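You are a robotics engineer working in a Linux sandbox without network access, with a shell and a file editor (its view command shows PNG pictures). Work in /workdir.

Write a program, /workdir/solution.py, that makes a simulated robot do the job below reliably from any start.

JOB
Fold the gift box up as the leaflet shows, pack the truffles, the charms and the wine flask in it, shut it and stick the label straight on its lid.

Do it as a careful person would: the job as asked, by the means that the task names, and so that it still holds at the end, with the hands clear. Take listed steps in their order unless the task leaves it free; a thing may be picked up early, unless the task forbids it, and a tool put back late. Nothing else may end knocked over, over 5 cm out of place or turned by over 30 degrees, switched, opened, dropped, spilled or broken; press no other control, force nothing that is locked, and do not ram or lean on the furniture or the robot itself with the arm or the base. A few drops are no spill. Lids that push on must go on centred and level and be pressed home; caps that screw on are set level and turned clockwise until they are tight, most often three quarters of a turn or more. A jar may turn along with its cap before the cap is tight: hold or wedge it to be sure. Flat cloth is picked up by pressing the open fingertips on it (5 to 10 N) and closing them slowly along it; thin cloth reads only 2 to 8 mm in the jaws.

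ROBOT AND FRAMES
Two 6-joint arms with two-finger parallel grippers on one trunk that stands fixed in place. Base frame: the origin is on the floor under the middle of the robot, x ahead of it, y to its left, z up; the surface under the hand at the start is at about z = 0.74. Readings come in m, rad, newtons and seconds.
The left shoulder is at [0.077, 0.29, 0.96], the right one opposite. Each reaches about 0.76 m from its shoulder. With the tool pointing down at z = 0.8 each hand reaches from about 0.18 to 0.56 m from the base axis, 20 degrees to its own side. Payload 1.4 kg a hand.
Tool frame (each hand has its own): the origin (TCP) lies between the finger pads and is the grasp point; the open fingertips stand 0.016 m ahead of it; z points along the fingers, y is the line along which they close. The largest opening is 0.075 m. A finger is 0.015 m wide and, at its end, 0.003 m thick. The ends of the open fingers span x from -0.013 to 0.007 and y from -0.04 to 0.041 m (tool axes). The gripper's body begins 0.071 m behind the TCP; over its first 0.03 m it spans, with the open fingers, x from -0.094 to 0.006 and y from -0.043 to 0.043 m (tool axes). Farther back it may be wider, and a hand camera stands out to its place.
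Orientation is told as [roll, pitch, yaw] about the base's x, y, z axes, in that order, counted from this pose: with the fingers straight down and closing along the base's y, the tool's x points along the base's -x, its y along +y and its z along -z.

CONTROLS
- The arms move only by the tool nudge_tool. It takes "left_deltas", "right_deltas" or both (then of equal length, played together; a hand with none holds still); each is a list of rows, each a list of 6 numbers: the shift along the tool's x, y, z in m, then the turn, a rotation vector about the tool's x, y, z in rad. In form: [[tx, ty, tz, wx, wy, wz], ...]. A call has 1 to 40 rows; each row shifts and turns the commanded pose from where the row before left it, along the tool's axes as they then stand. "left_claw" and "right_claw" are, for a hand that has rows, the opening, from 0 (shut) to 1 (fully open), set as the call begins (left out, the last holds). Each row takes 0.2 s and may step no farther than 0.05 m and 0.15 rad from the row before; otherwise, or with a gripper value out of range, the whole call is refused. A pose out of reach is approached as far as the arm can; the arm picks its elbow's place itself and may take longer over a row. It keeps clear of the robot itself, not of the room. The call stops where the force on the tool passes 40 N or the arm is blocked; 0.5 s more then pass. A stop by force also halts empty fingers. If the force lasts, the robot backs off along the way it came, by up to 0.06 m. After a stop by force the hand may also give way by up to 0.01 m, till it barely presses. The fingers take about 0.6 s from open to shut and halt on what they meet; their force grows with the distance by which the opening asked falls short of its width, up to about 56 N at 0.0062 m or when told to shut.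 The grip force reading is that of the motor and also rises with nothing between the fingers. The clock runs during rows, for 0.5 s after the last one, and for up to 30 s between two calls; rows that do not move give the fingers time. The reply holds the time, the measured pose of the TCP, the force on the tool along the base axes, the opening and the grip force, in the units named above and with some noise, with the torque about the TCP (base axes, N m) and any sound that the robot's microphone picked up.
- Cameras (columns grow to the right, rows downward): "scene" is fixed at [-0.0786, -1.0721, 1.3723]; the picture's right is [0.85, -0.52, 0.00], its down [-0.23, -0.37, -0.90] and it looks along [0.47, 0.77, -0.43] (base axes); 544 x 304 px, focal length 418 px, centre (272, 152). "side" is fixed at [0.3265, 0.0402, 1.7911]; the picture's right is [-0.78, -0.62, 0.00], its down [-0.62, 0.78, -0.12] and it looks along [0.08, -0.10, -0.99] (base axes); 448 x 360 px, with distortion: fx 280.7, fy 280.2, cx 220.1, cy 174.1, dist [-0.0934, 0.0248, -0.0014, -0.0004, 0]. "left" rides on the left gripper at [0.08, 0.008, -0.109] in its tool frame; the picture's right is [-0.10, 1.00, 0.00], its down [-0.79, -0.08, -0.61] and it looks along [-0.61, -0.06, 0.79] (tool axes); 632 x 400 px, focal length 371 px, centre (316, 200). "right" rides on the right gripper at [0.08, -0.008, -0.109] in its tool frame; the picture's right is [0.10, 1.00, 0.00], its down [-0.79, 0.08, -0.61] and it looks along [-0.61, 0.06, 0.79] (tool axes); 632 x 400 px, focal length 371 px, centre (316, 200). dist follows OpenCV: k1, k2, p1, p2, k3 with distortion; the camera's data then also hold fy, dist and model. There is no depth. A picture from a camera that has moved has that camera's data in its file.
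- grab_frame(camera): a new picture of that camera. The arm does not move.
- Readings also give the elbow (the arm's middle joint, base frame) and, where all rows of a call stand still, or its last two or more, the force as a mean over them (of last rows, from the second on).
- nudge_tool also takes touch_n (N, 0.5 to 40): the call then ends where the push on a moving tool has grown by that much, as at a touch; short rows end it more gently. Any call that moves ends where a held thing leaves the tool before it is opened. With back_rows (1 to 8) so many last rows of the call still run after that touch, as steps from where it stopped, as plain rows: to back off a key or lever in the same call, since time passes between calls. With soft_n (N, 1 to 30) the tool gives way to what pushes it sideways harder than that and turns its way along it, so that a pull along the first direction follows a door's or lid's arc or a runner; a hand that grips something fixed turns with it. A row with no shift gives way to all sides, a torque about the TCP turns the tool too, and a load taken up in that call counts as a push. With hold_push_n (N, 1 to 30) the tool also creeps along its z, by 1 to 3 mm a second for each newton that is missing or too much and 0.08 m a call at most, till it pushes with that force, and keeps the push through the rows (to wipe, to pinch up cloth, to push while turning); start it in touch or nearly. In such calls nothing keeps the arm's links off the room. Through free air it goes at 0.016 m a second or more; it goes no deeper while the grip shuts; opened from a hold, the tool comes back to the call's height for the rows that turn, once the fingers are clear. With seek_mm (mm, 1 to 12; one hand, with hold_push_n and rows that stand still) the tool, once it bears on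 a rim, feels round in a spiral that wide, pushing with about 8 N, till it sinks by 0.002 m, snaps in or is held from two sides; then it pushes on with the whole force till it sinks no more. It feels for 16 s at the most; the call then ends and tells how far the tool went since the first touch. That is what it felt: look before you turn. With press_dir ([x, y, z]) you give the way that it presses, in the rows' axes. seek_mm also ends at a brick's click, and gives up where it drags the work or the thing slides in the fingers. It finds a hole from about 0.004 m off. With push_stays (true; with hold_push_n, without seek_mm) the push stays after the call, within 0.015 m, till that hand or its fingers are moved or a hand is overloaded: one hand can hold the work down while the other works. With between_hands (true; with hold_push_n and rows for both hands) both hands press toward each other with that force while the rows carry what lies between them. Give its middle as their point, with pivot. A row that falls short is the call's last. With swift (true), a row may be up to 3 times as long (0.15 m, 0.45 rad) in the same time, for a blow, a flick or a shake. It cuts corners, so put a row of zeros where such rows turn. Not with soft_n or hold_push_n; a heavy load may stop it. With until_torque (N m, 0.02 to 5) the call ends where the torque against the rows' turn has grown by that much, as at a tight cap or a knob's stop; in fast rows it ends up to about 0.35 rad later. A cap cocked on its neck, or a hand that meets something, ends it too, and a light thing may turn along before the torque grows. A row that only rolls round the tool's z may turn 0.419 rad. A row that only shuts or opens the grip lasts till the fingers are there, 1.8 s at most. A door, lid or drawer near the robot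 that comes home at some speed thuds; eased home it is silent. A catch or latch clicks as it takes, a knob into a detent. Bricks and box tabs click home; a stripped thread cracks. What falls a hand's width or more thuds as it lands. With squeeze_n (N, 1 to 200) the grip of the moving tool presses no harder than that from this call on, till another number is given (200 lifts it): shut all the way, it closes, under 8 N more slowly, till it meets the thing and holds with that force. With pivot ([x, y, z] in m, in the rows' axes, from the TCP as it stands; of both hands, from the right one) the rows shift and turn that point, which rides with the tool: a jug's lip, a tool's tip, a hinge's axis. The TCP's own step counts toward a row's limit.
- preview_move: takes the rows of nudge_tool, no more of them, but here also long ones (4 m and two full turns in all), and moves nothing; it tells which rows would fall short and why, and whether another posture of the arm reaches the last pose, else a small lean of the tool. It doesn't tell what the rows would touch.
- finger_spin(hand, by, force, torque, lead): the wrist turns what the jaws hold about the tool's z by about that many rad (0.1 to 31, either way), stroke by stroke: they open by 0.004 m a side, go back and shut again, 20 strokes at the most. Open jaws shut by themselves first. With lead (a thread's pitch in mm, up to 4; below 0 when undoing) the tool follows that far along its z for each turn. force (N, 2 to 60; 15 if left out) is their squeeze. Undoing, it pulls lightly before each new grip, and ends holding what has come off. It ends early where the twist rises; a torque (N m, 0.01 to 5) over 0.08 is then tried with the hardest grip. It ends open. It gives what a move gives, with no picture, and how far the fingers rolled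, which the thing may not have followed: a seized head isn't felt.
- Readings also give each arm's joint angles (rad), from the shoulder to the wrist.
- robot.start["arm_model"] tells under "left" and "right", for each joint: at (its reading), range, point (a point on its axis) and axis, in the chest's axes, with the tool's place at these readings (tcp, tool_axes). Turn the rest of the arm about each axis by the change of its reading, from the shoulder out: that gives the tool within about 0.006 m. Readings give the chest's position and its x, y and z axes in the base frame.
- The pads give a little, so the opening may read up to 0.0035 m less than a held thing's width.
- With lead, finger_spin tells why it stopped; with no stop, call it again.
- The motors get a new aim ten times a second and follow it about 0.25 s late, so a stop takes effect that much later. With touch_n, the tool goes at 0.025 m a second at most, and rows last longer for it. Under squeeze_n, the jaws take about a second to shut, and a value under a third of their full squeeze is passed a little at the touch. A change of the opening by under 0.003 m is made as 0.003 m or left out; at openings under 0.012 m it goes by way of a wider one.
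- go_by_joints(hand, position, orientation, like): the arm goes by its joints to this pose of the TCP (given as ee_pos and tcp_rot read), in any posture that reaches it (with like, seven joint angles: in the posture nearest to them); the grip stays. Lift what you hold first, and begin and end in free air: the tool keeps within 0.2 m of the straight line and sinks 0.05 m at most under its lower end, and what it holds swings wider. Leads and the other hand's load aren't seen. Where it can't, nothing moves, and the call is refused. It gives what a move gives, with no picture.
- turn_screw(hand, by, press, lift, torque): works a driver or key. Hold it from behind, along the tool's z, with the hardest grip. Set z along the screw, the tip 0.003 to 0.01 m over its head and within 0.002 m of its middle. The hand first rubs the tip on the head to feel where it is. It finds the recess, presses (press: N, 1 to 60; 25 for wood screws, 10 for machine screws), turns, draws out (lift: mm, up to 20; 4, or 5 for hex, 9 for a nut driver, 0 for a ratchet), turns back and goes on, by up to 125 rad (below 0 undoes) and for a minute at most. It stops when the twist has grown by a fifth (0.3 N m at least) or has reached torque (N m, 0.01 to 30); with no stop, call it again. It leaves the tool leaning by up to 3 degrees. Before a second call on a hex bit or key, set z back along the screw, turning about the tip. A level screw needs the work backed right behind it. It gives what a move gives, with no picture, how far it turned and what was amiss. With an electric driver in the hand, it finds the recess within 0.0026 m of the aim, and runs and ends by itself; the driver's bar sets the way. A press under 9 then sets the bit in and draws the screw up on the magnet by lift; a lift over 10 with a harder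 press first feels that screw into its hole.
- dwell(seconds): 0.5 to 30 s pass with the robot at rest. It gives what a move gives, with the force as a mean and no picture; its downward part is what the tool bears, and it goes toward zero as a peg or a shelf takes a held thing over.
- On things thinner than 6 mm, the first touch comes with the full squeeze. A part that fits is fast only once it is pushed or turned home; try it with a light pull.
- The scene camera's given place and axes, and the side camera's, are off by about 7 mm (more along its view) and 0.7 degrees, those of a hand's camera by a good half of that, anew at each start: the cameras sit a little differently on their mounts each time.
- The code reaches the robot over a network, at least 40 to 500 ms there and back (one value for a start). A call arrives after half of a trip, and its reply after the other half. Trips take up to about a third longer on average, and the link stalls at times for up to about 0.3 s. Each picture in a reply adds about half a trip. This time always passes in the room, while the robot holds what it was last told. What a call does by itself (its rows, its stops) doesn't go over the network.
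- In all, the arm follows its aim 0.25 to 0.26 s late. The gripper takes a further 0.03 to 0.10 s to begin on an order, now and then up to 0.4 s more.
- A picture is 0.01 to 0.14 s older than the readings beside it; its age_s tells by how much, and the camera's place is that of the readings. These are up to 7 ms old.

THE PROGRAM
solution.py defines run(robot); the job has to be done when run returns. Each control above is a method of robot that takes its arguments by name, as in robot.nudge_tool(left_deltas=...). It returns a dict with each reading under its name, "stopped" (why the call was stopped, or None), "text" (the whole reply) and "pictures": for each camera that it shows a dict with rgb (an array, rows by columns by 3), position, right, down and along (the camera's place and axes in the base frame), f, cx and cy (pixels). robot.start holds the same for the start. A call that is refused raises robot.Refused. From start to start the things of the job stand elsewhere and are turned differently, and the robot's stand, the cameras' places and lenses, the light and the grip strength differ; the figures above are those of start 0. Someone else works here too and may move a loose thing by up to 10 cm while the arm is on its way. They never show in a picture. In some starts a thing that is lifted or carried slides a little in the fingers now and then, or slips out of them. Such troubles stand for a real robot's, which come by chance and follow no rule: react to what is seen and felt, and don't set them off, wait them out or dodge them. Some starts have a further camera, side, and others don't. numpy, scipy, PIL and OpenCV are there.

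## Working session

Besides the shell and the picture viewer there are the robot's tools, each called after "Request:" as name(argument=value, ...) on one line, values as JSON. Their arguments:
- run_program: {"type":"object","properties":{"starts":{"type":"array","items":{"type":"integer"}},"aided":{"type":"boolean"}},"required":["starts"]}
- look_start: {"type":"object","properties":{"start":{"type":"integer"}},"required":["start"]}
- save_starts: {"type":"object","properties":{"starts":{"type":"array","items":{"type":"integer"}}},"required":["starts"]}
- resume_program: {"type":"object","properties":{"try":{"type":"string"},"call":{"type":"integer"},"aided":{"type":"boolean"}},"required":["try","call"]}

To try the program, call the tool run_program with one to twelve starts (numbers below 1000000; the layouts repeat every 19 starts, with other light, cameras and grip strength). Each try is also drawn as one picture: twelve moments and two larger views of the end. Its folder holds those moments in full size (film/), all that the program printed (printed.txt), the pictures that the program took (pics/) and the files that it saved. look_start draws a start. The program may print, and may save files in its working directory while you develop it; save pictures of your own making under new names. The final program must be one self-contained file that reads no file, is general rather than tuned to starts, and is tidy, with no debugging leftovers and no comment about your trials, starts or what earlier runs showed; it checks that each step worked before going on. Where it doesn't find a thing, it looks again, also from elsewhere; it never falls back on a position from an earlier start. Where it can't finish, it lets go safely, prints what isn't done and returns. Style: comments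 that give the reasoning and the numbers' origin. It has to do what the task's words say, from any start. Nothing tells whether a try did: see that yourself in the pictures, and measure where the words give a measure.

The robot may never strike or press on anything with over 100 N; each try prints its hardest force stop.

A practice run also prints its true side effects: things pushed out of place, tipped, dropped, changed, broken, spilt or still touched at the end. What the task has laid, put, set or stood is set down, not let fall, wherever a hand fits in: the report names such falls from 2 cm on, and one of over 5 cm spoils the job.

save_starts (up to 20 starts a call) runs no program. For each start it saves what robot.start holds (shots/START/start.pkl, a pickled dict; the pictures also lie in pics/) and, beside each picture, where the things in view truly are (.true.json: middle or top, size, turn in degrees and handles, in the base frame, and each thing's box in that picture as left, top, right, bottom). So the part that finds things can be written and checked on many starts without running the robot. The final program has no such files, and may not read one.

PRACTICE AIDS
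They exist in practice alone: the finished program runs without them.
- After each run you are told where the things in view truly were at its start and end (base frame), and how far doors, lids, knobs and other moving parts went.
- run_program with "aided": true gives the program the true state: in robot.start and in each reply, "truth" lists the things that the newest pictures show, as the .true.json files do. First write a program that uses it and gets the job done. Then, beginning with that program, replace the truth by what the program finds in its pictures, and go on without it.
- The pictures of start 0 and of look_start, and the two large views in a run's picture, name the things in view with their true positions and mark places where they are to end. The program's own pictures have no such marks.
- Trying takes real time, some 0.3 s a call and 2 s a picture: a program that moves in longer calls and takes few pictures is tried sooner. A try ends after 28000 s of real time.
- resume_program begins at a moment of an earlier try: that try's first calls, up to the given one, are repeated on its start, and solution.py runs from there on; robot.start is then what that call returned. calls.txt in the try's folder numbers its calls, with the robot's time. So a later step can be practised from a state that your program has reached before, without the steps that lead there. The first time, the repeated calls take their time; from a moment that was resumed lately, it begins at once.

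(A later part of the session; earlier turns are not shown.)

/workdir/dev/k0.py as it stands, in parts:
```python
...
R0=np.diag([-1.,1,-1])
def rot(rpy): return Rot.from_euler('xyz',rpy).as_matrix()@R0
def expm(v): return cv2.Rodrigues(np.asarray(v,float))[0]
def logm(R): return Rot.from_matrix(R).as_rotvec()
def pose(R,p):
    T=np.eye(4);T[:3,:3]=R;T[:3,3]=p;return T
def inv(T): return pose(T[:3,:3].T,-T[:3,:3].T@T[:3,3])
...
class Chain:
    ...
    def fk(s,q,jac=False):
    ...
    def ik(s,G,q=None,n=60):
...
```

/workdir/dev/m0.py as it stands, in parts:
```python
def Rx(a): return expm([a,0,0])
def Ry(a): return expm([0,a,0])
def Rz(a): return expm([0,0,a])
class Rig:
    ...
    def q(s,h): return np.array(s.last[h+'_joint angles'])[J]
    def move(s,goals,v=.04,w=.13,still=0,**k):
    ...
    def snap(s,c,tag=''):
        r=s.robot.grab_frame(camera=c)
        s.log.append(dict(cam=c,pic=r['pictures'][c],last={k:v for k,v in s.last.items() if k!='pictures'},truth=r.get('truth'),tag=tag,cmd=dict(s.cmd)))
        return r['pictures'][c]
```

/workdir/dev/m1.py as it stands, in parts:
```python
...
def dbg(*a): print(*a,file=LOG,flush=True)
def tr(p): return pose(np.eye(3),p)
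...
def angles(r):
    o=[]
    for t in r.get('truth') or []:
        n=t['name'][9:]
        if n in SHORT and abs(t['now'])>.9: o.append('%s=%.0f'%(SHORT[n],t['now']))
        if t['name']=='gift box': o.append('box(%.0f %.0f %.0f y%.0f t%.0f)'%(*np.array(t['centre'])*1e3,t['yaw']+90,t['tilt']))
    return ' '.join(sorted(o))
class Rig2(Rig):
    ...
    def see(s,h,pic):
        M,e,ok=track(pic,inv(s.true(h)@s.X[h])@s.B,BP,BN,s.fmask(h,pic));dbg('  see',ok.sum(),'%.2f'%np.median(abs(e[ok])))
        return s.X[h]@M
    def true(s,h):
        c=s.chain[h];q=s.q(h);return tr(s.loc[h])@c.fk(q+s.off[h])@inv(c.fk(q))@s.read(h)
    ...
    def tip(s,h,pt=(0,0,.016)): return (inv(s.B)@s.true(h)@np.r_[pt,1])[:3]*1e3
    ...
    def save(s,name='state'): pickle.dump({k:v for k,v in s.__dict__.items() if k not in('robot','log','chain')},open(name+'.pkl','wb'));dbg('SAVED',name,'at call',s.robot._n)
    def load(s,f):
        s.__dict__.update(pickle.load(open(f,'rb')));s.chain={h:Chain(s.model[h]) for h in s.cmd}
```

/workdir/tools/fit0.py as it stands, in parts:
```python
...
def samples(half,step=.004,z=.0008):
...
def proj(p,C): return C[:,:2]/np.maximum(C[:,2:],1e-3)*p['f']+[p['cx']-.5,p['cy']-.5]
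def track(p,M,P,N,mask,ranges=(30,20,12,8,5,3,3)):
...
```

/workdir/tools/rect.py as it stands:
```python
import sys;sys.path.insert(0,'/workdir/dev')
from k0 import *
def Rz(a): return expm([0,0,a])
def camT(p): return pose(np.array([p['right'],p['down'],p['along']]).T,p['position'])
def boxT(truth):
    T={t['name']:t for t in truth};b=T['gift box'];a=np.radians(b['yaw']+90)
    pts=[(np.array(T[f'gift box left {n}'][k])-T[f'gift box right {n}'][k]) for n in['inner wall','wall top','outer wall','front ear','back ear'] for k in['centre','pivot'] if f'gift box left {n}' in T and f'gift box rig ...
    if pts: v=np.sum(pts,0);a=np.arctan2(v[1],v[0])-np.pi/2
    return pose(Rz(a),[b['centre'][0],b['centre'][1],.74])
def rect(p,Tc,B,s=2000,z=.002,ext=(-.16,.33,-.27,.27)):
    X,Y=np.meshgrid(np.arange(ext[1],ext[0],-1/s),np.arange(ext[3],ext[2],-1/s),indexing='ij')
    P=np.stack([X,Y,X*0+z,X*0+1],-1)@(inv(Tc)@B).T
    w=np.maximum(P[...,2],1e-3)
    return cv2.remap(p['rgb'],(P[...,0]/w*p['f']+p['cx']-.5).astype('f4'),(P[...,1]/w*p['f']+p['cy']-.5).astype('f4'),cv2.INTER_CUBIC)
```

```bash
cd /workdir; cat > tools/cal1.py <<'EOF'
import sys;sys.path.insert(0,'/workdir/tools')
from fit0 import *
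import json
BP,BN=samples(json.load(open('/workdir/tools/half.json')))
def fm(X,w,pic):
    m=np.zeros((400,632),'u1');w=w/2
    for g in(-1,1):
        P=np.array([[x,g*(w+y),z,1] for x,z,ys in((6,16,2),(-6,16,2),(6,-20,17),(6,-54,30),(-37,-21,17),(-92,-46,30)) for y in(0,ys/1e3) for x,z in((x/1e3,z/1e3),)])@inv(X).T
        cv2.fillConvexPoly(m,cv2.convexHull((P[:,:2]/P[:,2:3]*pic['f']+[316,200]).astype('i4')),1)
    m[315:]=1;return cv2.dilate(m,np.ones((11,11)))
out={}
for s in(2,7,13):
    L=pickle.load(open(f'runs/012_start{s}/D.pkl','rb'));O=[]
    for d in L['D']:
        h=d['h'];X=L['X'][h];p=d['pic']
        M,e,ok=track(p,inv(d['est']@X)@d['B'],BP,BN,fm(X,d['last'][h+'_width'],p),ranges=(20,12,8,5,3,3))
        C=BP@M[:3,:3].T+M[:3,3];uv=proj(p,C);t=proj(p,C+1e-3*np.cross([0,0,1],BN)@M[:3,:3].T)-uv;n=np.c_[t[:,1],-t[:,0]];n/=np.linalg.norm(n,axis=1)[:,None]
        n*=np.sign(((proj(p,C+1e-3*BN@M[:3,:3].T)-uv)*n).sum(1))[:,None]
        ok&=abs(e)<1.2
        O.append(dict(h=h,tag=d['tag'],q=np.array(d['last'][h+'_joint angles'])[J],last=d['last'],cmd=d['cmd'],M=M,P=BP[ok],n=n[ok],uv=(uv+e[:,None]*n)[ok],f=p['f'],c=(p['cx'],p['cy']),B=d['B'],Xg=inv(pose(rot(d['last'][h+'_tcp_rot']),d['last'][h+'_ee_pos']))@camT(p)))
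    print(s,[len(o['P']) for o in O]);out[s]=dict(O=O,model=L['model'],X=L['X'],off=L['off'])
pickle.dump(out,open('v/cal.pkl','wb'))
EOF
python3 tools/cal1.py; grep -h '!!\|UNRE' runs/012_start*/dbg.txt | cut -c1-200; tail -14 runs/012_start2/dbg.txt; python3 -c "
import pickle,numpy as np
np.set_printoptions(precision=4,suppress=True,linewidth=150)
L=pickle.load(open('/workdir/v/cal.pkl','rb'))
for k,v in L[2]['model']['left'].items(): print(k,np.array(v))"
```

```text
2 [124, 117, 200, 106, 172, 200, 128, 123, 171, 211, 159, 149, 165, 182, 155, 144, 126, 135, 146, 275, 125, 131, 70, 59, 61, 61, 62, 55, 54, 57, 67, 198, 132, 139, 198, 114, 133, 152, 159, 105, 207, 142, 191, 105, 141, 206, 121, 97, 164, 114, 99, 142, 135, 63, 55, 55, 52, 57, 58, 58, 54, 68]
7 [155, 133, 102, 147, 109, 170, 200, 111, 141, 132, 143, 132, 148, 125, 142, 158, 148, 109, 180, 119, 181, 133, 84, 73, 74, 74, 73, 73, 74, 75, 81, 146, 140, 163, 179, 124, 126, 179, 158, 204, 132, 125, 188, 154, 139, 165, 106, 152, 125, 192, 135, 185, 118, 66, 55, 55, 59, 59, 55, 57, 60, 65]
13 [104, 105, 210, 156, 235, 119, 129, 104, 184, 195, 123, 126, 111, 122, 168, 172, 197, 169, 234, 136, 156, 119, 72, 61, 60, 61, 65, 54, 59, 56, 70, 191, 174, 113, 121, 111, 128, 118, 228, 126, 215, 157, 158, 142, 203, 123, 115, 151, 89, 117, 159, 241, 122, 19, 0, 0, 0, 0, 0, 0, 0, 16]
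   !! ["right hand out of reach, approached as far as the arm can: row 3 (row 3: the arm would meet the robot's body; short by 0.004 m and 0.0 rad)"]
   !! ["right hand out of reach, approached as far as the arm can: row 1 (row 1: the arm would meet the robot's body; short by 0.003 m and 0.0 rad)"]
   !! ["right hand out of reach, approached as far as the arm can: row 1 (row 1: the arm would meet the robot's body; short by 0.006 m and 0.0 rad)"]
   !! ["right hand out of reach, approached as far as the arm can: row 1 (row 1: the arm would meet the robot's body; short by 0.004 m and 0.0 rad)"]
   !! ["right hand out of reach, approached as far as the arm can: row 1 (row 1: the arm would meet the robot's body; short by 0.005 m and 0.0 rad)"]
   !! ["right hand out of reach, approached as far as the arm can: row 1 (row 1: the arm would meet the robot's body; short by 0.004 m and 0.0 rad)"]
   !! ["right hand out of reach, approached as far as the arm can: row 1 (row 1: the arm would meet the robot's body; short by 0.004 m and 0.0 rad)"]
   !! ["right hand out of reach, approached as far as the arm can: row 2 (row 2: the arm would meet the robot's body; short by 0.003 m and 0.0 rad)"]
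   !! ["right hand out of reach, approached as far as the arm can: row 1 (row 1: the arm would meet the robot's body; short by 0.005 m and 0.0 rad)"]
   !! ["right hand out of reach, approached as far as the arm can: row 1 (row 1: the arm would meet the robot's body; short by 0.005 m and 0.0 rad)"]
   !! ["right hand out of reach, approached as far as the arm can: row 1 (row 1: the arm would meet the robot's body; short by 0.003 m and 0.0 rad)"]
   !! ["right hand out of reach, approached as far as the arm can: row 1 (row 1: the arm would meet the robot's body; short by 0.004 m and 0.017 rad)"]
   !! ["left hand out of reach, approached as far as the arm can: row 1 (row 1: the arm would meet the robot's body; short by 0.004 m and 0.0 rad)"]
   !! ["left hand out of reach, approached as far as the arm can: row 1 (row 1: the arm would meet the robot's body; short by 0.004 m and 0.0 rad)"]
   !! ["left hand out of reach, approached as far as the arm can: row 1 (row 1: the arm would meet the robot's body; short by 0.005 m and 0.0 rad)"]
   !! ["left hand out of reach, approached as far as the arm can: row 1 (row 1: the arm would meet the robot's body; short by 0.005 m and 0.0 rad)"]
   !! ["left hand out of reach, approached as far as the arm can: row 1 (row 1: the arm would meet the robot's body; short by 0.005 m and 0.0 rad)"]
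   !! ["left hand out of reach, approached as far as the arm can: row 1 (row 1: the arm would meet the robot's body; short by 0.004 m and 0.0 rad)"]
 r [ -95.1 -174.3   -4.1] F[0.0 0.3 1.3] box(384 37 741 y-20 t0)
 r [ -95.1 -174.4   -8.3] F[-0.5 -0.3  0.8] box(384 37 741 y-20 t0)
   !! ["right hand out of reach, approached as far as the arm can: row 2 (row 2: the arm would meet the robot's body; short by 0.003 m and 0.0 rad)"]
 r [ -96.5 -175.2  -10.5] F[-0.6 -1.3  2.0] box(384 37 741 y-20 t0)
   !! ["right hand out of reach, approached as far as the arm can: row 1 (row 1: the arm would meet the robot's body; short by 0.005 m and 0.0 rad)"]
 r [ -96.4 -175.2  -10.5] F[-1.0 -1.8  2.4] box(384 37 741 y-20 t0)
   !! ["right hand out of reach, approached as far as the arm can: row 1 (row 1: the arm would meet the robot's body; short by 0.005 m and 0.0 rad)"]
 r [ -96.5 -175.2  -10.5] F[-0.7  0.7  2.2] box(384 37 741 y-20 t0)
   !! ["right hand out of reach, approached as far as the arm can: row 1 (row 1: the arm would meet the robot's body; short by 0.003 m and 0.0 rad)"]
 r [ -96.5 -175.2  -10.5] F[0.0 0.4 3.0] box(384 37 741 y-20 t0)
   !! ["right hand out of reach, approached as far as the arm can: row 1 (row 1: the arm would meet the robot's body; short by 0.004 m and 0.017 rad)"]
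 r [ -96.5 -175.2  -10.5] F[0.2 0.5 1.8] box(384 37 741 y-20 t0)
 r [ -95.0 -174.9    9.4] F[-0.7  0.3 -1.7] box(384 37 741 y-20 t0)
 r [ -95.5 -175.4  129.5] F[ 0.1  1.2 -1.5] box(384 37 741 y-20 t0)
at [0.1852 0.1037 0.     1.6432 1.3942 1.5741 0.1836]
range [[-2.5831  3.0194]
 [-1.5359  2.0595]
 [ 0.      0.    ]
 [ 0.0349  3.0543]
 [-1.5359  1.5359]
 [ 0.0349  3.1067]
 [-2.0595  2.0595]]
point [[ 0.06    0.3    -0.0409]
 [ 0.0797  0.2963  0.    ]
 [ 0.0797  0.2963  0.    ]
 [ 0.1065  0.2913  0.2626]
 [ 0.3539  0.2449  0.2787]
 [ 0.3928  0.2376  0.2047]
 [ 0.354   0.245   0.1694]]
axis [[ 0.      0.     -1.    ]
 [ 0.1842  0.9829  0.    ]
 [ 0.      0.      0.    ]
 [ 0.1842  0.9829  0.    ]
 [ 0.1842  0.9829  0.    ]
 [ 0.9829 -0.1842  0.0003]
 [-0.0009 -0.0032  1.    ]]
slides [False False False False False False False]
tcp [0.3101 0.2455 0.0383]
tool_axes [[-1.      0.0017 -0.0009]
 [ 0.0017  1.      0.0032]
 [ 0.0009  0.0032 -1.    ]]
```

```bash
cd /workdir; cat > tools/cal2.py <<'EOF'
import sys;sys.path.insert(0,'/workdir/tools')
from rect import *
from scipy.optimize import least_squares
np.set_printoptions(precision=2,suppress=True,linewidth=170)
L=pickle.load(open('v/cal.pkl','rb'))
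def info(o):
    C=o['P']@o['M'][:3,:3].T+o['M'][:3,3];n=o['n']
    gC=np.c_[n*o['f']/C[:,2:],-(n*C[:,:2]).sum(1)*o['f']/C[:,2]**2];Jm=np.c_[gC,np.cross(C,gC)]
    cov=np.linalg.inv(Jm.T@Jm)*1.5**2+np.diag([.0005]*3+[.002]*3)**2
    return np.linalg.cholesky(np.linalg.inv(cov)).T
def feats(c,q):
    T,Jm,A,P=c.fk(q,True);g=np.array([0,0,-1.])
    # torques per unit weight at elbow, wrist pitch, hand points
    pts=[(P[2],2),(P[3],3),(P[4],4),(P[5],6),(T[:3,3],6),(P[5]+.1*T[:3,0],6)]
    return np.array([[np.cross(p-P[j],g)@A[j]*(j<k) for j in range(6)] for p,k in pts])
S=[]
for s in L:
  for h in('left','right'):
    c=Chain(L[s]['model'][h]);O=[o for o in L[s]['O'] if o['h']==h and o['tag']=='free']
    for o in O:
        o['W']=info(o);o['F']=feats(c,o['q']);o['Tr']=pose(rot(o['last'][h+'_tcp_rot']),o['last'][h+'_ee_pos']);o['E']=inv(c.fk(o['q']))@o['Tr']
        o['dq']=c.ik(o['cmd']@inv(o['E']),o['q'])[0]-o['q']
    for a,b in zip(O,O[1:]): b['sg']=np.sign(b['q']-a['q'])
    O[0]['sg']=np.zeros(6)
    S.append((s,h,c,O))
def fit(h,c,O,dq,npar,prior):
    def res(x,f=0):
        r=[];t=[]
        for o in O:
            X=pose(expm(x[9:12])@o['Xg'][:3,:3],o['Xg'][:3,3]+x[6:9]);B=o['B']@pose(expm(x[15:18]),x[12:15])
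            T=c.fk(o['q']+x[:6]+dq(o,x[18:]))@o['E'];E=inv(T@X)@B@inv(o['M'])
            r.append(o['W']@np.r_[E[:3,3],logm(E[:3,:3])]);t.append((B@inv(o['M'])@inv(X)@[0,0,.016,1]-T@[0,0,.016,1])[:3]*1e3)
        if f: return np.array(r),np.array(t)
        return np.r_[np.ravel(r),x[:6]/.05,x[6:9]/.005,x[9:12]/.007,x[12:15]/[.001,.001,.0003],x[15:18]/[1e-4,1e-4,.003],x[18:]/prior]
    x=least_squares(res,np.zeros(18+npar),x_scale=.01,loss='soft_l1',f_scale=2).x;r,t=res(x,1)
    return x,r,t
if __name__=='__main__':
  print('E spread',np.array([o['E'][:3,3] for o in S[0][3]]).std(0)*1e3,S[0][3][0]['E'][:3,3]*1e3)
  for name,dq,n,pr in(('off',lambda o,x:0,0,1),('back',lambda o,x:x*o['sg'],6,.02),
    ('grav',lambda o,x:np.r_[0,x[0]*o['F'][0,1]+x[1]*o['F'][1,1]+x[2]*o['F'][3,1],x[3]*o['F'][1,2]+x[4]*o['F'][3,2],x[5]*o['F'][3,3],x[6]*o['F'][4,4],x[7]*o['F'][5,5]],8,.3),
    ('scale',lambda o,x:x*(o['q']-[.2,1,1,1,1.5,0]),6,.05),
    ('sin',lambda o,x:x[:6]*np.sin(o['q']-[.2,1,1,1,1.5,0])+x[6:]*(np.cos(o['q']-[.2,1,1,1,1.5,0])-1),12,.05)):
    print(name)
    for s,h,c,O in S:
        x,r,t=fit(h,c,O,dq,n,pr);print(' ',s,h[0],'chi %.2f'%r.std(),'tip',t.std(0),'off',np.degrees(x[:6]).round(1),'par',np.degrees(x[18:]).round(2))
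EOF
time python3 tools/cal2.py
```

```text
E spread [0.32 0.28 0.24] [-0.53  0.13 -0.39]
off
  2 l chi 1.64 tip [1.37 1.36 1.73] off [-0.6  0.2  0.6 -0.9 -1.2 -2.2] par []
  2 r chi 1.60 tip [0.98 2.51 1.67] off [ 1.3  0.4  0.2 -2.3  2.4 -3.8] par []
  7 l chi 1.99 tip [1.54 2.41 1.63] off [-1.3  0.5  0.6  0.3 -2.3  0.4] par []
  7 r chi 1.75 tip [1.44 1.87 1.55] off [-0.3 -0.   1.3 -0.3  0.8 -0.1] par []
  13 l chi 1.73 tip [1.9  1.92 1.59] off [-1.4  1.2 -0.2  3.8 -1.7 -8.5] par []
  13 r chi 1.43 tip [0.94 2.12 1.09] off [-0.4  0.3  0.4  1.4  1.2  5.6] par []
back
  2 l chi 1.55 tip [1.13 1.1  1.66] off [-0.7  0.3  0.4 -0.9 -1.3 -2.2] par [-0.09 -0.08 -0.07 -0.09  0.01 -0.05]
  2 r chi 1.42 tip [0.9  2.2  1.53] off [ 1.3  0.4  0.2 -2.   2.5 -3.8] par [-0.03 -0.04 -0.19 -0.14 -0.09  0.11]
  7 l chi 1.93 tip [1.56 2.39 1.6 ] off [-1.3  0.6  0.5  0.3 -2.3  0.4] par [-0.04 -0.04 -0.08 -0.08 -0.02  0.08]
  7 r chi 1.65 tip [1.23 1.74 1.64] off [-0.2 -0.1  1.3 -0.3  0.8 -0.1] par [-0.1   0.02 -0.05 -0.06 -0.16 -0.01]
  13 l chi 1.64 tip [1.84 1.79 1.67] off [-1.4  1.2 -0.2  3.8 -1.6 -8.5] par [-0.1  -0.09 -0.16 -0.18 -0.03 -0.01]
  13 r chi 1.37 tip [0.95 2.1  1.08] off [-0.4  0.5  0.3  1.3  1.2  5.6] par [-0.06 -0.09 -0.06 -0.09  0.01  0.02]
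grav
  2 l chi 1.47 tip [1.26 1.29 1.7 ] off [-0.7  0.6 -1.1 -0.9 -1.2 -2.2] par [ 6.05 -2.43 -1.97  1.45  5.88  5.74  1.97 -2.55]
  2 r chi 1.38 tip [0.96 2.22 1.51] off [ 1.3  0.3 -1.1 -2.2  2.4 -3.7] par [ 0.64  2.47 -2.77 -0.77  5.96  4.18  1.95  4.64]
  7 l chi 1.74 tip [0.94 2.31 1.5 ] off [-1.4  2.2 -1.9 -0.3 -2.3  0.3] par [ 7.1  -7.15 -0.28 10.47  1.73  5.69 -1.9  -1.38]
  7 r chi 1.53 tip [1.21 1.88 1.64] off [-0.2  0.6 -0.3 -0.7  0.8  0.1] par [ 8.42 -7.53  1.08  6.36  3.04  6.43  1.7  -1.78]
  13 l chi 1.45 tip [1.71 1.93 1.52] off [-1.5  3.3 -3.4  3.6 -1.6 -8.6] par [ 8.58 -3.3  -5.3   1.71 10.37  5.51  0.3  -1.68]
  13 r chi 1.36 tip [0.82 2.15 1.08] off [-0.4  0.2 -0.   1.7  1.2  5.7] par [ 0.99  3.19 -3.19 -7.9   7.9  -1.94  0.35  4.01]
scale
  2 l chi 1.49 tip [1.35 1.29 1.67] off [-0.8 -0.7  1.9 -1.3 -1.2 -2.2] par [ 0.34 -0.26 -0.67 -0.75 -0.13 -0.04]
  2 r chi 1.32 tip [0.89 2.07 1.49] off [ 1.5 -0.1  1.1 -2.6  2.4 -3.9] par [-0.36 -1.15 -1.1  -0.88 -0.26  0.13]
  7 l chi 1.79 tip [1.46 2.28 1.46] off [-1.3  0.4  0.9 -0.  -2.4  0.4] par [-0.23 -1.05 -0.76 -0.48  0.32  0.21]
  7 r chi 1.56 tip [1.32 1.69 1.65] off [-0.2 -1.   2.8 -0.8  0.8  0. ] par [ 0.04 -0.52 -0.89 -0.76 -0.35 -0.03]
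  13 l chi 1.51 tip [1.84 1.7  1.54] off [-1.4 -0.   1.6  2.9 -1.5 -8.5] par [ 0.29 -1.18 -1.16 -0.93 -0.02  0.  ]
  13 r chi 1.32 tip [0.9  1.91 1.2 ] off [-0.2  0.2  0.5  1.2  1.2  5.7] par [-0.57 -0.41 -0.46 -0.59 -0.18 -0.03]
sin
  2 l chi 1.45 tip [1.22 1.36 1.67] off [-0.8 -1.   2.1 -1.1 -1.1 -2.1] par [ 0.87 -1.03 -1.33 -1.27 -0.2  -0.06  1.27  1.22 -0.36  1.3   0.19  0.08]
  2 r chi 1.28 tip [0.91 1.98 1.48] off [ 1.6 -0.1  1.2 -2.6  2.5 -3.9] par [-0.93 -0.88 -1.08 -0.96 -0.33  0.09 -1.17 -0.83  0.53 -0.07  0.96 -0.11]
  7 l chi 1.74 tip [1.31 2.22 1.53] off [-1.3  0.7  0.5  0.1 -2.3  0.4] par [ 0.19 -0.19 -0.1  -0.91  0.38  0.34  1.17 -1.31  0.68  0.98  0.3   0.17]
  7 r chi 1.52 tip [1.29 1.75 1.66] off [-0.2 -1.2  2.9 -0.7  0.8  0.1] par [ 0.03 -1.01 -1.47 -1.12 -0.4  -0.11 -0.1   0.77 -0.42  0.72 -0.06  0.28]
  13 l chi 1.46 tip [1.81 1.76 1.52] off [-1.4 -0.1  1.4  3.1 -1.5 -8.4] par [ 0.29 -1.86 -1.4  -1.52 -0.04 -0.04 -0.2   1.27 -0.02  1.24 -0.5  -0.22]
  13 r chi 1.28 tip [0.81 1.86 1.12] off [-0.2  0.3  0.4  1.3  1.2  5.6] par [-0.92 -0.01 -0.14  0.27 -0.23 -0.05 -0.78 -0.75  0.46 -1.7  -0.44 -0.09]
real	1m30.043s
user	1m30.096s
sys	0m0.092s
```

```bash
cd /workdir; cat > tools/cal3.py <<'EOF'
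from cal2 import *
import os
if not os.path.exists('v/lin.pkl'):
  Z=[]
  for s,h,c,O in S:
    x0,_,_=fit(h,c,O,lambda o,x:0,0,1)
    for o in O:
        def f(x):
            X=pose(expm(x[9:12])@o['Xg'][:3,:3],o['Xg'][:3,3]+x[6:9]);B=o['B']@pose(expm(x[15:18]),x[12:15])
            T=c.fk(o['q']+x[:6])@o['E'];E=inv(T@X)@B@inv(o['M'])
            return np.r_[E[:3,3],logm(E[:3,:3]),(B@inv(o['M'])@inv(X)@[0,0,.016,1]-T@[0,0,.016,1])[:3]*1e3]
        r=f(x0);o['Jx']=np.array([(f(x0+1e-5*e)-r)/1e-5 for e in np.eye(18)]).T;o['r0']=r-o['Jx']@x0
        o['Jq']=c.fk(o['q'],True)[1];o['RT']=o['Tr'][:3,:3]
    Z.append([{k:o[k] for k in('W','F','q','dq','sg','Jx','r0','Jq','RT','last','h')} for o in O])
  pickle.dump(Z,open('v/lin.pkl','wb'))
Z=pickle.load(open('v/lin.pkl','rb'))
pri=np.r_[[.07]*6,[.005]*3,[.007]*3,.001,.001,.0003,1e-4,1e-4,.003]
def lin(name,shared,own=lambda o:np.zeros((6,0)),show=0):
    ns=shared(Z[0][0]).shape[1];no=18+own(Z[0][0]).shape[1];N=6*no+ns;A=[];b=[];At=[];bt=[]
    for i,O in enumerate(Z):
        for o in O:
            a=np.zeros((9,N));a[:,i*no:i*no+18]=o['Jx'];a[:,i*no+18:(i+1)*no]=o['Jx'][:,:6]@own(o);a[:,6*no:]=o['Jx'][:,:6]@shared(o)
            A.append(o['W']@a[:6]);b.append(o['W']@o['r0'][:6]);At.append(a);bt.append(o['r0'])
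    A=np.vstack(A);b=np.concatenate(b);P=np.diag(1/np.r_[np.tile(np.r_[pri,[.1]*(no-18)],6),[.3]*ns]);w=np.ones(len(b))
    for it in range(5):
        H=A.T@(A*w[:,None])+P@P;x=-np.linalg.solve(H,A.T@(w*b));r=A@x+b;w=1/np.sqrt(1+(r/2)**2)
    t=np.array(At)@x+np.array(bt)
    print(name,'chi %.2f'%r.std(),'tip',t[:,6:].std(0),'mad',np.median(abs(t[:,6:]),0)*1.48,'\n    shared',np.degrees(x[6*no:]),'+-',np.degrees(np.sqrt(np.diag(np.linalg.inv(H)))[6*no:]))
    if show: print(np.degrees(x[:6*no].reshape(6,no)[:,np.r_[:6,18:no]]));print(x[:6*no].reshape(6,no)[:,6:9]*1e3,np.degrees(x[:6*no].reshape(6,no)[:,9:12]))
    return t
def cols(*l):
    M=np.zeros((6,len(l)))
    for k,(j,v) in enumerate(l): M[j,k]=v
    return M
G=lambda o:cols((1,o['F'][0,1]),(1,o['F'][1,1]),(1,o['F'][3,1]),(2,o['F'][1,2]),(2,o['F'][3,2]),(3,o['F'][3,3]),(4,o['F'][4,4]),(5,o['F'][5,5]))
if __name__=='__main__':
  lin('none',lambda o:np.zeros((6,0)))
  lin('grav',G)
  lin('grav+sg',lambda o:np.c_[G(o),np.diag(o['sg'])])
  lin('grav+dq',lambda o:np.c_[G(o),np.diag(o['dq']/.01)])
  t=lin('grav+sg+sign',lambda o:np.c_[G(o),np.diag(o['sg']),cols((3,np.tanh(o['F'][3,3]/.01)),(4,np.tanh(o['F'][4,4]/.01)),(5,np.tanh(o['F'][5,5]/.01)))],show=1)
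  lin('+ownscale',lambda o:np.c_[G(o),np.diag(o['sg'])],lambda o:np.diag(o['q']-[.2,1,1,1,1.5,0]),show=1)
  print(t[:22,6:].T)
  print(np.array([np.sqrt(np.diag(np.linalg.inv(o['W'].T@o['W'])))*1e3 for o in Z[0]])[:8])
EOF
time python3 tools/cal3.py
```

```text
none chi 1.73 tip [1.49 2.16 1.6 ] mad [1.35 1.84 1.42] 
    shared [] +- []
grav chi 1.58 tip [1.3  2.13 1.56] mad [1.2  1.78 1.43] 
    shared [ 5.17 -1.66 -2.86  0.44  7.13  4.13  0.55 -0.28] +- [1.25 1.62 1.16 2.06 1.77 1.43 0.36 0.51]
grav+sg chi 1.56 tip [1.25 2.06 1.56] mad [1.2  1.64 1.52] 
    shared [ 5.32 -2.84 -1.95  1.73  6.16  4.11  0.5  -0.91 -0.06 -0.01  0.    0.01 -0.03  0.01] +- [1.26 1.63 1.17 2.08 1.78 1.48 0.39 0.53 0.01 0.01 0.01 0.02 0.02 0.01]
grav+dq chi 1.57 tip [1.32 2.12 1.53] mad [1.2  1.72 1.41] 
    shared [ 5.19 -1.65 -2.73  0.76  6.74  5.07  0.48  0.14 -0.03 -0.    0.09  0.13  0.01  0.09] +- [1.26 1.62 1.17 2.07 1.78 1.45 0.37 0.52 0.04 0.03 0.03 0.03 0.03 0.03]
grav+sg+sign chi 1.54 tip [1.26 2.03 1.57] mad [1.34 1.75 1.41] 
    shared [ 4.98 -3.24 -1.38  0.85  6.44 -1.25  0.29  0.21 -0.07 -0.01  0.01  0.01 -0.03  0.    0.23  0.   -0.04] +- [1.26 1.63 1.17 2.08 1.77 1.66 0.64 1.22 0.01 0.01 0.01 0.02 0.02 0.01 0.03 0.03 0.04]
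[[-0.64  1.19 -1.34 -0.89 -1.17 -2.19]
 [ 1.24  1.47 -1.55 -2.49  2.37 -3.75]
 [-1.28  1.51 -1.32  0.2  -2.28  0.34]
 [-0.25  0.94 -0.56 -0.46  0.8   0.06]
 [-1.77  2.38 -2.54  3.73 -1.59 -8.55]
 [-0.49  1.49 -1.65  1.26  1.21  5.65]]
[[-2.57 -3.95  1.35]
 [-3.96  2.7   6.08]
 [ 0.57  0.19 -1.43]
 [-4.18 -3.62  4.66]
 [ 3.81 -0.05  0.3 ]
 [ 4.45  0.27 -0.3 ]] [[-0.22  0.11  0.08]
 [ 0.01 -0.18 -0.07]
 [-0.15 -0.22 -0.  ]
 [-0.38  0.07  0.05]
 [-0.04 -0.19  0.11]
 [ 0.28  0.02  0.07]]
+ownscale chi 1.48 tip [1.32 1.95 1.46] mad [1.3  1.66 1.45] 
    shared [ 5.1  -0.86 -2.54 -3.16  6.8   4.6  -2.73 -0.82 -0.06 -0.01  0.02  0.02 -0.02  0.01] +- [1.8  1.82 1.3  2.3  2.06 2.54 1.53 0.76 0.01 0.01 0.01 0.02 0.02 0.02]
[[-0.84 -0.08  0.57 -1.07 -1.13 -2.23  0.49 -0.3  -0.39 -0.1  -0.58 -0.07]
 [ 1.32  0.48  0.13 -2.68  2.42 -3.82 -0.19 -1.12 -0.82 -0.25 -0.63  0.15]
 [-1.24  1.05 -0.44  0.21 -2.33  0.29 -0.15 -0.97 -0.42  0.21 -0.15  0.17]
 [-0.23  0.05  0.72 -0.36  0.76  0.   -0.07 -0.51 -0.41 -0.02 -0.71 -0.09]
 [-1.68  2.   -2.04  3.71 -1.53 -8.54 -0.15 -1.17 -0.35  0.04 -0.32 -0.06]
 [-0.29  0.82 -0.63  1.38  1.29  5.69 -0.52 -0.66 -0.38 -0.01 -0.64 -0.06]]
[[-3.22 -3.91  2.41]
 [-4.28  2.72  5.41]
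 [ 0.51 -0.19 -2.88]
 [-4.31 -3.78  5.54]
 [ 4.16 -0.49 -0.62]
 [ 4.62  0.29 -0.29]] [[-0.17  0.17  0.08]
 [-0.03 -0.35 -0.08]
 [-0.24 -0.37  0.01]
 [-0.36 -0.03  0.05]
 [-0.07 -0.3   0.11]
 [ 0.22 -0.14  0.07]]
[[-1.18  1.11  0.39  2.23 -2.78 -0.94 -0.54  2.45  1.24  0.14  0.1  -1.36  1.52 -0.48  1.11 -0.14  0.33 -1.33  1.44 -0.23 -0.08  0.07]
 [ 0.87 -0.53 -0.08 -0.12  1.38  0.49  0.15  0.26  2.45 -0.84  1.18 -0.46 -1.18 -1.6   1.39 -0.37 -1.    1.1   2.38 -1.89  0.17  1.26]
 [ 3.18 -0.65 -0.01 -2.28 -3.53  1.35  1.5   1.36 -0.58  0.5  -0.34  1.52  0.17  1.33 -0.24  0.56  1.14  3.09 -1.82  1.56  3.36 -0.  ]]
[[1.17 0.9  0.99 3.25 4.43 2.38]
 [2.13 1.46 0.79 4.67 6.15 2.6 ]
 [0.87 0.82 0.61 2.53 2.72 2.23]
 [1.94 1.89 0.8  6.06 5.77 2.73]
 [1.27 1.28 0.56 4.14 3.29 2.16]
 [1.19 0.86 0.6  2.69 3.08 2.19]
 [1.22 0.76 0.82 2.92 3.61 2.47]
 [2.94 2.68 1.39 6.73 7.12 2.59]]
real	0m17.922s
user	0m18.194s
sys	0m0.073s
```

```bash
cd /workdir; cat > tools/cal4.py <<'EOF'
from cal2 import *
np.set_printoptions(precision=1,suppress=True,linewidth=190,floatmode='fixed')
TA=[];DQ=[]
for s,h,c,O in S:
    X=L[s]['X'][h];A=[o for o in L[s]['O'] if o['h']==h and o['tag']!='free']
    for o in O+A:
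        Tr=pose(rot(o['last'][h+'_tcp_rot']),o['last'][h+'_ee_pos'])
        qc=c.ik(o['cmd'],o['q'])[0];qr=c.ik(Tr,o['q'])[0];Jm=c.fk(qr,True)[1]
        o['tau']=Jm.T@np.r_[o['last'][h+'_force'],o['last'][h+'_moment']];o['d']=qr-qc;TA.append(o['tau']);DQ.append(o['d']);o['Tr']=Tr
    if (s,h) not in((7,'left'),(7,'right'),(2,'left')): continue
    print(s,h);b=None
    for o in A:
        Bi=inv(o['B']);tp=np.array([0,0,.016,1]);v=np.r_[(Bi@o['cmd']@tp)[:3],(Bi@o['Tr']@tp)[:3],(inv(o['M'])@inv(X)@tp)[:3]]*1e3
        if b is None: b=v-np.tile([0,0,10],3)
        print(o['tag'],'cmd',(v-b)[:3],'read',(v-b)[3:6],'true',(v-b)[6:],'F',Bi[:3,:3]@o['last'][h+'_force'],'tau',o['tau'],'dq',o['d']*1e3)
TA=np.array(TA);DQ=np.array(DQ)
for j in range(6):
    k=np.polyfit(DQ[:,j],TA[:,j],1);print(j,k,'res %.2f sd %.2f'%((TA[:,j]-np.polyval(k,DQ[:,j])).std(),TA[:,j].std()))
EOF
python3 tools/cal4.py
```

```text
2 left
above cmd [ 0.0  0.0 10.0] read [ 0.0  0.0 10.0] true [ 0.0  0.0 10.0] F [ 0.2 -0.7 -0.1] tau [ 0.2  0.0 -0.0 -0.0 -0.1  0.1] dq [ 1.4 -5.6 -1.1  9.5  2.6  2.2]
('press', [0, 0, -4]) cmd [ 0.1  0.0 -4.2] read [ 0.1  0.4 -4.1] true [ 0.2 -0.1 -5.0] F [-1.6  0.3  0.3] tau [-0.1  0.2  0.6  0.4  0.1  0.0] dq [ 1.0 -5.9 -1.0 10.1  4.0  1.9]
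('press', [0, 0, -8]) cmd [ 0.2  0.0 -8.3] read [ 0.2  0.1 -6.3] true [ 0.5  0.6 -6.6] F [-0.6 -0.7  8.5] tau [ 0.2 -2.3 -0.8  0.5  0.1  0.0] dq [  1.9 -11.1  -2.1  16.3   4.0   2.7]
('press', [0, 0, -14]) cmd [  0.2   0.0 -14.4] read [-0.7  0.5 -7.6] true [ 0.5  0.5 -6.5] F [ 0.3 -1.4 24.3] tau [ 0.5 -7.1 -3.5  0.8  0.3  0.0] dq [  2.4 -22.2  -7.1  38.4   7.5   3.3]
('press', [-15, 0, -14]) cmd [-14.6   0.0 -14.5] read [-4.3  0.7 -8.2] true [ 0.8  1.0 -6.7] F [ 4.1 -2.2 26.8] tau [ 0.8 -8.2 -5.3  0.0  0.2 -0.0] dq [  4.2 -22.6 -14.2   7.4   8.1   5.9]
('press', [8, 0, -14]) cmd [  8.1   0.0 -14.4] read [-0.2  0.7 -7.0] true [ 0.3 -0.1 -6.4] F [-1.0 -1.3 19.7] tau [ 0.4 -5.5 -2.2  1.1  0.2  0.0] dq [  1.3 -21.3  -3.7  60.9   9.3   2.7]
('press', [0, 15, -14]) cmd [  0.1  15.1 -14.4] read [-3.4  2.6 -8.2] true [ 1.0  0.2 -7.0] F [ 2.9 -6.3 23.8] tau [ 2.0 -7.1 -4.0  0.6 -0.7  0.2] dq [  8.0 -20.7  -9.2  53.8 -47.4  27.3]
('press', [0, 0, -14]) cmd [  0.2   0.0 -14.4] read [-2.0  0.6 -7.7] true [ 0.6 -0.0 -6.8] F [ 1.5 -1.9 22.4] tau [ 0.6 -6.7 -3.6  0.5  0.0  0.1] dq [ -0.2 -21.3  -7.3  42.5   5.4   8.7]
('press', [0, 0, 10]) cmd [-0.0 -0.0 10.0] read [-0.4  1.4  8.0] true [-0.5  0.8  7.2] F [-0.1 -0.9 -1.1] tau [ 0.3  0.4  0.2  0.0 -0.2  0.0] dq [-1.9 -0.9  1.8  1.7  4.9  1.9]
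7 left
above cmd [ 0.0  0.0 10.0] read [ 0.0  0.0 10.0] true [ 0.0  0.0 10.0] F [ 0.3 -0.0  1.0] tau [-0.1 -0.2 -0.2 -0.0  0.1 -0.0] dq [ 0.3 -4.5  5.9 -5.6  2.0 -0.7]
('press', [0, 0, -4]) cmd [ 0.1 -0.2 -4.0] read [-0.1 -0.1 -2.3] true [ 0.4  0.1 -2.7] F [ 0.3 -0.7  0.8] tau [ 0.0 -0.4 -0.5 -0.2 -0.0  0.0] dq [ 0.0 -9.6  3.8  3.4  1.1 -0.9]
('press', [0, 0, -8]) cmd [ 0.0  0.4 -2.3] read [-0.1 -0.1 -2.3] true [ 0.4  0.2 -2.8] F [-0.5  0.1  1.5] tau [ 0.1 -0.2  0.0  0.2 -0.1 -0.0] dq [0.0 0.0 0.0 0.0 0.0 0.0]
('press', [0, 0, -14]) cmd [-0.1  0.4 -2.4] read [-0.2 -0.0 -2.4] true [ 0.4  0.2 -2.7] F [-0.7 -0.3  0.6] tau [ 0.2 -0.1  0.0  0.1 -0.1  0.0] dq [0.0 0.0 0.0 0.0 0.0 0.0]
('press', [-15, 0, -14]) cmd [-0.1  0.4 -2.4] read [-0.2 -0.0 -2.4] true [ 0.4  0.3 -2.8] F [-0.6  0.6  0.7] tau [ 0.1  0.0  0.3  0.2 -0.0 -0.0] dq [0.0 0.0 0.0 0.0 0.0 0.0]
('press', [8, 0, -14]) cmd [-0.1  0.4 -2.4] read [-0.2 -0.0 -2.4] true [ 0.4  0.3 -2.8] F [-0.9  0.8  1.3] tau [ 0.1 -0.0  0.4  0.3 -0.0 -0.0] dq [0.0 0.0 0.0 0.0 0.0 0.0]
('press', [0, 15, -14]) cmd [-0.1  0.4 -2.4] read [-0.2 -0.0 -2.4] true [ 0.4  0.4 -2.8] F [-1.6  0.4  0.1] tau [ 0.3  0.2  0.5  0.3 -0.2  0.0] dq [0.0 0.0 0.0 0.0 0.0 0.0]
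('press', [0, 0, -14]) cmd [-0.0  0.5 -2.4] read [-0.1  0.1 -2.4] true [ 0.4  0.4 -2.8] F [-0.8  0.1  0.8] tau [ 0.1 -0.1  0.2  0.2 -0.1  0.0] dq [0.0 0.0 0.0 0.0 0.0 0.0]
('press', [0, 0, 10]) cmd [-0.0  0.0 10.0] read [ 0.3 -0.4  9.0] true [ 0.6 -0.2  8.6] F [ 1.0  0.2 -0.9] tau [-0.2  0.1 -0.1 -0.1  0.1 -0.0] dq [ 0.6  2.3  2.2 -6.5  2.0 -2.3]
7 right
above cmd [ 0.0  0.0 10.0] read [ 0.0  0.0 10.0] true [ 0.0  0.0 10.0] F [-0.9 -0.1  0.5] tau [-0.0  0.1  0.3  0.3  0.0  0.0] dq [-1.8 -4.0 -3.0  4.9 -3.7 -3.3]
('press', [0, 0, -4]) cmd [-0.1 -0.0 -3.5] read [-0.2  0.4 -0.4] true [0.4 0.1 0.3] F [-1.8 -0.6  8.3] tau [-0.2 -2.1 -0.4  0.7  0.2  0.0] dq [ -0.9 -11.2  -7.0  18.7  -4.7  -4.4]
('press', [0, 0, -8]) cmd [-0.1 -0.0 -7.4] read [-0.9  0.2 -1.3] true [0.5 0.1 0.2] F [ 0.4  1.3 18.2] tau [ 0.4 -5.4 -2.8  0.5  0.0  0.0] dq [ -0.9 -19.1  -8.6  30.8  -3.4  -2.5]
('press', [0, 0, -14]) cmd [ -0.1  -0.0 -13.2] read [-4.3 -0.3 -3.5] true [0.4 0.0 0.2] F [ 1.2  1.5 30.6] tau [ 0.4 -9.1 -4.7  0.9  0.3  0.1] dq [  2.7 -29.0  -7.5  51.4   4.6   1.0]
('press', [-15, 0, -14]) cmd [-15.5   0.4 -13.2] read [-6.0  0.2 -4.6] true [0.2 1.0 0.3] F [ 3.4  2.5 29.0] tau [ 0.7 -9.0 -5.6 -0.0  0.1  0.0] dq [  2.8 -29.4 -11.9   7.0  10.2   0.0]
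('press', [8, 0, -14]) cmd [  8.1  -0.2 -13.1] read [-1.3 -0.4 -2.5] true [ 0.4  0.5 -0.1] F [-0.3  2.6 27.9] tau [ 0.9 -8.4 -3.9  1.0 -0.0  0.1] dq [  3.7 -28.2  -8.4  72.4   4.6   4.0]
('press', [0, -15, -14]) cmd [ -0.4 -14.8 -13.2] read [-4.2 -2.5 -3.4] true [0.5 0.0 0.4] F [ 2.0  6.0 29.5] tau [ 1.9 -9.0 -4.9  0.6 -0.7  0.3] dq [  6.7 -28.6 -12.9  55.3 -51.1  25.1]
('press', [0, 0, -14]) cmd [ -0.1  -0.0 -13.2] read [-3.8 -0.1 -2.9] true [ 0.4 -0.0  0.2] F [ 1.0  1.6 29.5] tau [ 0.4 -8.8 -4.5  0.9  0.2  0.1] dq [  2.4 -27.4 -13.4  57.3   5.5  11.8]
('press', [0, 0, 10]) cmd [-0.0 -0.0 10.0] read [-0.7 -0.2  8.1] true [-0.7 -0.3  7.5] F [-0.4  0.5 -1.7] tau [ 0.1  0.6  0.4  0.0 -0.1  0.1] dq [ 1.2 -0.8  2.1 -4.0  4.2  6.7]
0 [40.8  0.1] res 0.32 sd 0.33
1 [232.7   0.3] res 1.35 sd 2.20
2 [90.0 -0.4] res 1.21 sd 1.36
3 [7.4 0.1] res 0.44 sd 0.45
4 [12.0 -0.0] res 0.11 sd 0.14
5 [5.0 0.0] res 0.06 sd 0.07
```

```bash
cd /workdir; cat > dev/m2.py <<'EOF'
KP=np.array([300,330,400,17,14,10.])
class Rig3(Rig2):
    def at(s,tag='',v=.04,w=.13,**k):
        """hand=(R, tip mm in box frame, pt, force in box frame)"""
        G={};P={}
        for h in('left','right'):
            if h in k:
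                R,p,pt,F=(list(k.pop(h))+[(0,0,.016),(0,0,0)][0:])[:4] if len(k[h])==2 else (list(k.pop(h))+[(0,0,0)])[:4]
                c=s.chain[h];T=tr(-s.loc[h])@s.B@pose(R,np.array(p)/1e3)@tr(-np.array(pt));q,e=c.ik(T,s.q(h)+s.off[h])
                if e>1e-3: dbg('UNREACH',h,'%.3f'%e,np.degrees(q))
                F=s.B[:3,:3]@F;q=q+c.fk(q,True)[1].T@np.r_[F,np.cross(T[:3,:3]@pt,F)]/KP
                G[h]=c.fk(q-s.off[h]);P[h]=pt
        r=s.move(G,v=v,w=w,**k)
        dbg(tag,*[f"{h[0]} {s.tip(h,P[h])} F{s.B[:3,:3].T@r[h+'_force']}" for h in G],angles(r));return r
    def fix(s,h,pt=(0,0,.016)):
        pic=s.snap(h);s.B=boxT(s.log[-1]['truth']);T=s.B@inv(s.see(h,pic));d=((T-s.true(h))@np.r_[pt,1])[:3];s.loc[h]+=d;dbg('  fix',h,d*1e3)
EOF
cat > dev/e8.py <<'EOF'
def run(robot):
    g=Rig3(robot);g.load('/workdir/runs/012_start7/state.pkl');T=(0,0,.016)
    RR=Rx(.5)@R0
    g.at(right=(RR,[20,-70,100]),right_claw=0);g.at(right=(RR,[20,-70,25]),still=2);g.fix('right')
    R=Ry(-np.radians(10))@Rz(-np.pi/2)@R0;pt=(0,-.0375,.016);Y=60
    g.at(left=(R,[-133,Y,120],pt),left_claw=1);g.at(left=(R,[-133,Y,25],pt),still=2);g.fix('left',pt)
    g.at('R',right=(RR,[20,-70,3]),v=.01,still=2)
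    g.at('R',right=(RR,[20,-70,1],T,(0,0,-10)),v=.004,still=2)
    g.at('dn',left=(R,[-133,Y,4],pt),v=.01,still=2)
    g.at('dn',left=(R,[-133,Y,0],pt,(0,0,-3)),v=.002,still=2)
    g.at('in',left=(R,[-127,Y,0],pt,(4,0,-2)),v=.003,still=2);g.snap('left')
    for z in(1,3,6,10): g.at('up',left=(R,[-127,Y,z],pt,(4,0,0)),v=.001,still=1)
    def arc(a,r): a=np.radians(a);return [-56.5-r*np.cos(a),Y,r*np.sin(a)]
    for a in(15,25,35,45): g.at(f'a{a}',left=(R,arc(a,58),pt),v=.003,still=1)
    g.snap('left');g.save()
EOF
cat dev/k0.py dev/m0.py dev/m1.py dev/m2.py dev/e8.py > solution.py; sed -n 18,22p runs/012_start7/calls.txt | cut -c1-100
```

```text
18 27.4 s grab_frame
19 30.7 s nudge_tool
20 33.0 s nudge_tool
21 35.5 s nudge_tool
22 35.6 s grab_frame
```

Request:
resume_program(try="012_start7", call=19, aided=true)

```text
start 7: the program ran to its end; ended at 62 s after 21 calls; force stops 0; side effects: gift box is still touched; picture: runs/013_start7/film.png
truly, at the start (base frame, m): gift box middle [0.383, 0.024, 0.741], turned -70.0 degrees; truffles middle [0.388, 0.352, 0.753], turned 74.0 degrees; gift box inside top [0.387, 0.026, 0.743], turned -70.0 degrees; charms middle [0.47, 0.328, 0.753], turned 74.0 degrees; wine flask middle [0.307, 0.376, 0.755], turned 164.0 degrees; label middle [0.395, -0.358, 0.815], turned -105.0 degrees; gift box left inner wall middle [0.313, 0.218, 0.741], turned to 0.0 degrees (shut 90.0, open 0.0); gift box left wall top middle [0.326, 0.182, 0.741], turned to 0.0 degrees (shut 90.0, open 0.0); gift box left outer wall middle [0.339, 0.146, 0.741], turned to -0.0 degrees (shut 90.0, open 0.0); gift box front wall middle [0.297, -0.007, 0.741], turned to 0.0 degrees (shut 90.0, open 0.0); gift box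 right front ear middle [0.338, -0.115, 0.741], turned to -0.0 degrees (shut 90.0, open 0.0); gift box left back ear middle [0.429, 0.164, 0.741], turned to 0.0 degrees (shut 90.0, open 0.0); gift box left front ear middle [0.259, 0.101, 0.741], turned to -0.0 degrees (shut 90.0, open 0.0); gift tray middle [0.388, 0.352, 0.746], turned 74.0 degrees; gift box right outer wall middle [0.428, -0.097, 0.741], turned to -0.0 degrees (shut 90.0, open 0.0); gift box left lid wing middle [0.517, 0.189, 0.741], turned to 0.0 degrees (shut 90.0, open 0.0)
truly, at the end (base frame, m): gift box middle [0.385, 0.026, 0.741], turned -71.0 degrees; truffles middle [0.388, 0.352, 0.753], turned 74.0 degrees; gift box inside top [0.389, 0.027, 0.743], turned -71.0 degrees; charms middle [0.47, 0.328, 0.753], turned 74.0 degrees; wine flask middle [0.307, 0.376, 0.755], turned 164.0 degrees; label middle [0.395, -0.358, 0.815], turned -105.0 degrees; gift box right outer wall middle [0.427, -0.097, 0.742], turned to 0.0 degrees (shut 90.0, open 0.0); gift box right back ear middle [0.508, -0.054, 0.742], turned to 0.0 degrees (shut 90.0, open 0.0); gift box left front ear middle [0.262, 0.105, 0.742], turned to -0.0 degrees (shut 90.0, open 0.0); gift box front wall middle [0.298, -0.004, 0.742], turned to 1.2 degrees (shut 90.0, open 0.0); gift box right wall top middle [0.439, -0.133, 0.742], turned to -0.0 degrees (shut 90.0, open 0.0); gift box back wall middle [0.472, 0.055, 0.741], turned to 0.0 degrees (shut 90.0, open 0.0); gift box left outer wall middle [0.344, 0.148, 0.742], turned to 0.0 degrees (shut 90.0, open 0.0); gift box right front ear middle [0.337, -0.113, 0.742], turned to 0.0 degrees (shut 90.0, open 0.0); gift box right inner wall middle [0.452, -0.169, 0.742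], turned to -0.0 degrees (shut 90.0, open 0.0); gift box left wall top middle [0.331, 0.184, 0.742], turned to -0.0 degrees (shut 90.0, open 0.0)
truly, parts that move: gift box left inner wall turns from 90 (shut) to 0 (open) degrees: 0 at the start, 0 to 0 on the way, 0 at the end; gift box left wall top turns from 90 (shut) to 0 (open) degrees: 0 at the start, 0 to 0 on the way, -0 at the end; gift box left outer wall turns from 90 (shut) to 0 (open) degrees: -0 at the start, -0 to -0 on the way, 0 at the end; gift box front wall turns from 90 (shut) to 0 (open) degrees: 0 at the start, 0 to 1.9 on the way, 1.2 at the end; gift box right front ear turns from 90 (shut) to 0 (open) degrees: -0 at the start, -0 to -0 on the way, 0 at the end; gift box left back ear turns from 90 (shut) to 0 (open) degrees: 0 at the start, 0 to 0 on the way, 0 at the end; gift box left front ear turns from 90 (shut) to 0 (open) degrees: -0 at the start, -0 to -0 on the way, -0 at the end; gift box right outer wall turns from 90 (shut) to 0 (open) degrees: -0 at the start, -0 to -0 on the way, 0 at the end
```

```bash
cd /workdir; cat $(ls -d runs/* | tail -1)/dbg.txt
```

```text
 r [ 20.5 -69.5 100.7] F[-5.0  0.5  0.3] box(383 24 741 y20 t0)
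 r [ 21.2 -70.1  26.0] F[-1.1  0.5  0.5] box(383 24 741 y20 t0)
  see 120 0.27
  fix right [ 6.8 -9.7 -4.3]
 l [-134.3   61.5  121.0] F[-1.1  1.8  0.3] box(383 24 741 y20 t0)
 l [-135.2   59.9   26.5] F[-0.3  0.3  2.0] box(383 24 741 y20 t0)
  see 60 0.14
  fix left [-0.1  4.4  2.9]
R r [ 20.6 -70.5   3.3] F[-2.0 -0.3  0.2] box(383 24 741 y20 t0)
R r [ 20.5 -73.3  -2.0] F[-1.1 -0.3  8.8] box(383 24 741 y20 t0)
dn l [-134.3   60.6    5.7] F[-0.2  0.1 -0.2] box(383 24 741 y20 t0)
dn l [-134.7   59.9    2.4] F[-0.2 -1.4  8.3] box(383 24 741 y20 t0)
in l [-129.6   61.3    2.5] F[-5.4  0.1  6.6] box(383 24 741 y20 t0)
up l [-126.4   61.5    2.8] F[-2.3 -0.1  3.1] box(383 24 741 y20 t0)
up l [-123.4   63.4    4.3] F[-2.1  1.4 -0.5] box(385 25 741 y19 t0)
up l [-123.2   63.1    6.3] F[-1.2  1.5 -2.2] F=2 box(385 25 741 y19 t0)
up l [-118.0   60.8   10.9] F[ 0.2 -0.4 -0.4] F=1 box(385 26 741 y19 t0)
a15 l [-112.5   60.1   15.4] F[ 0.2  0.6 -1.1] F=1 box(385 26 741 y19 t0)
a25 l [-109.1   60.0   24.3] F[-0.1 -1.5 -0.7] F=1 box(385 26 741 y19 t0)
a35 l [-103.9   60.0   33.3] F[-0.0 -0.3 -1.1] F=1 box(385 26 741 y19 t0)
a45 l [-97.4  60.4  40.5] F[ 0.3 -0.7 -0.8] F=1 box(385 26 741 y19 t0)
SAVED state at call 22
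```

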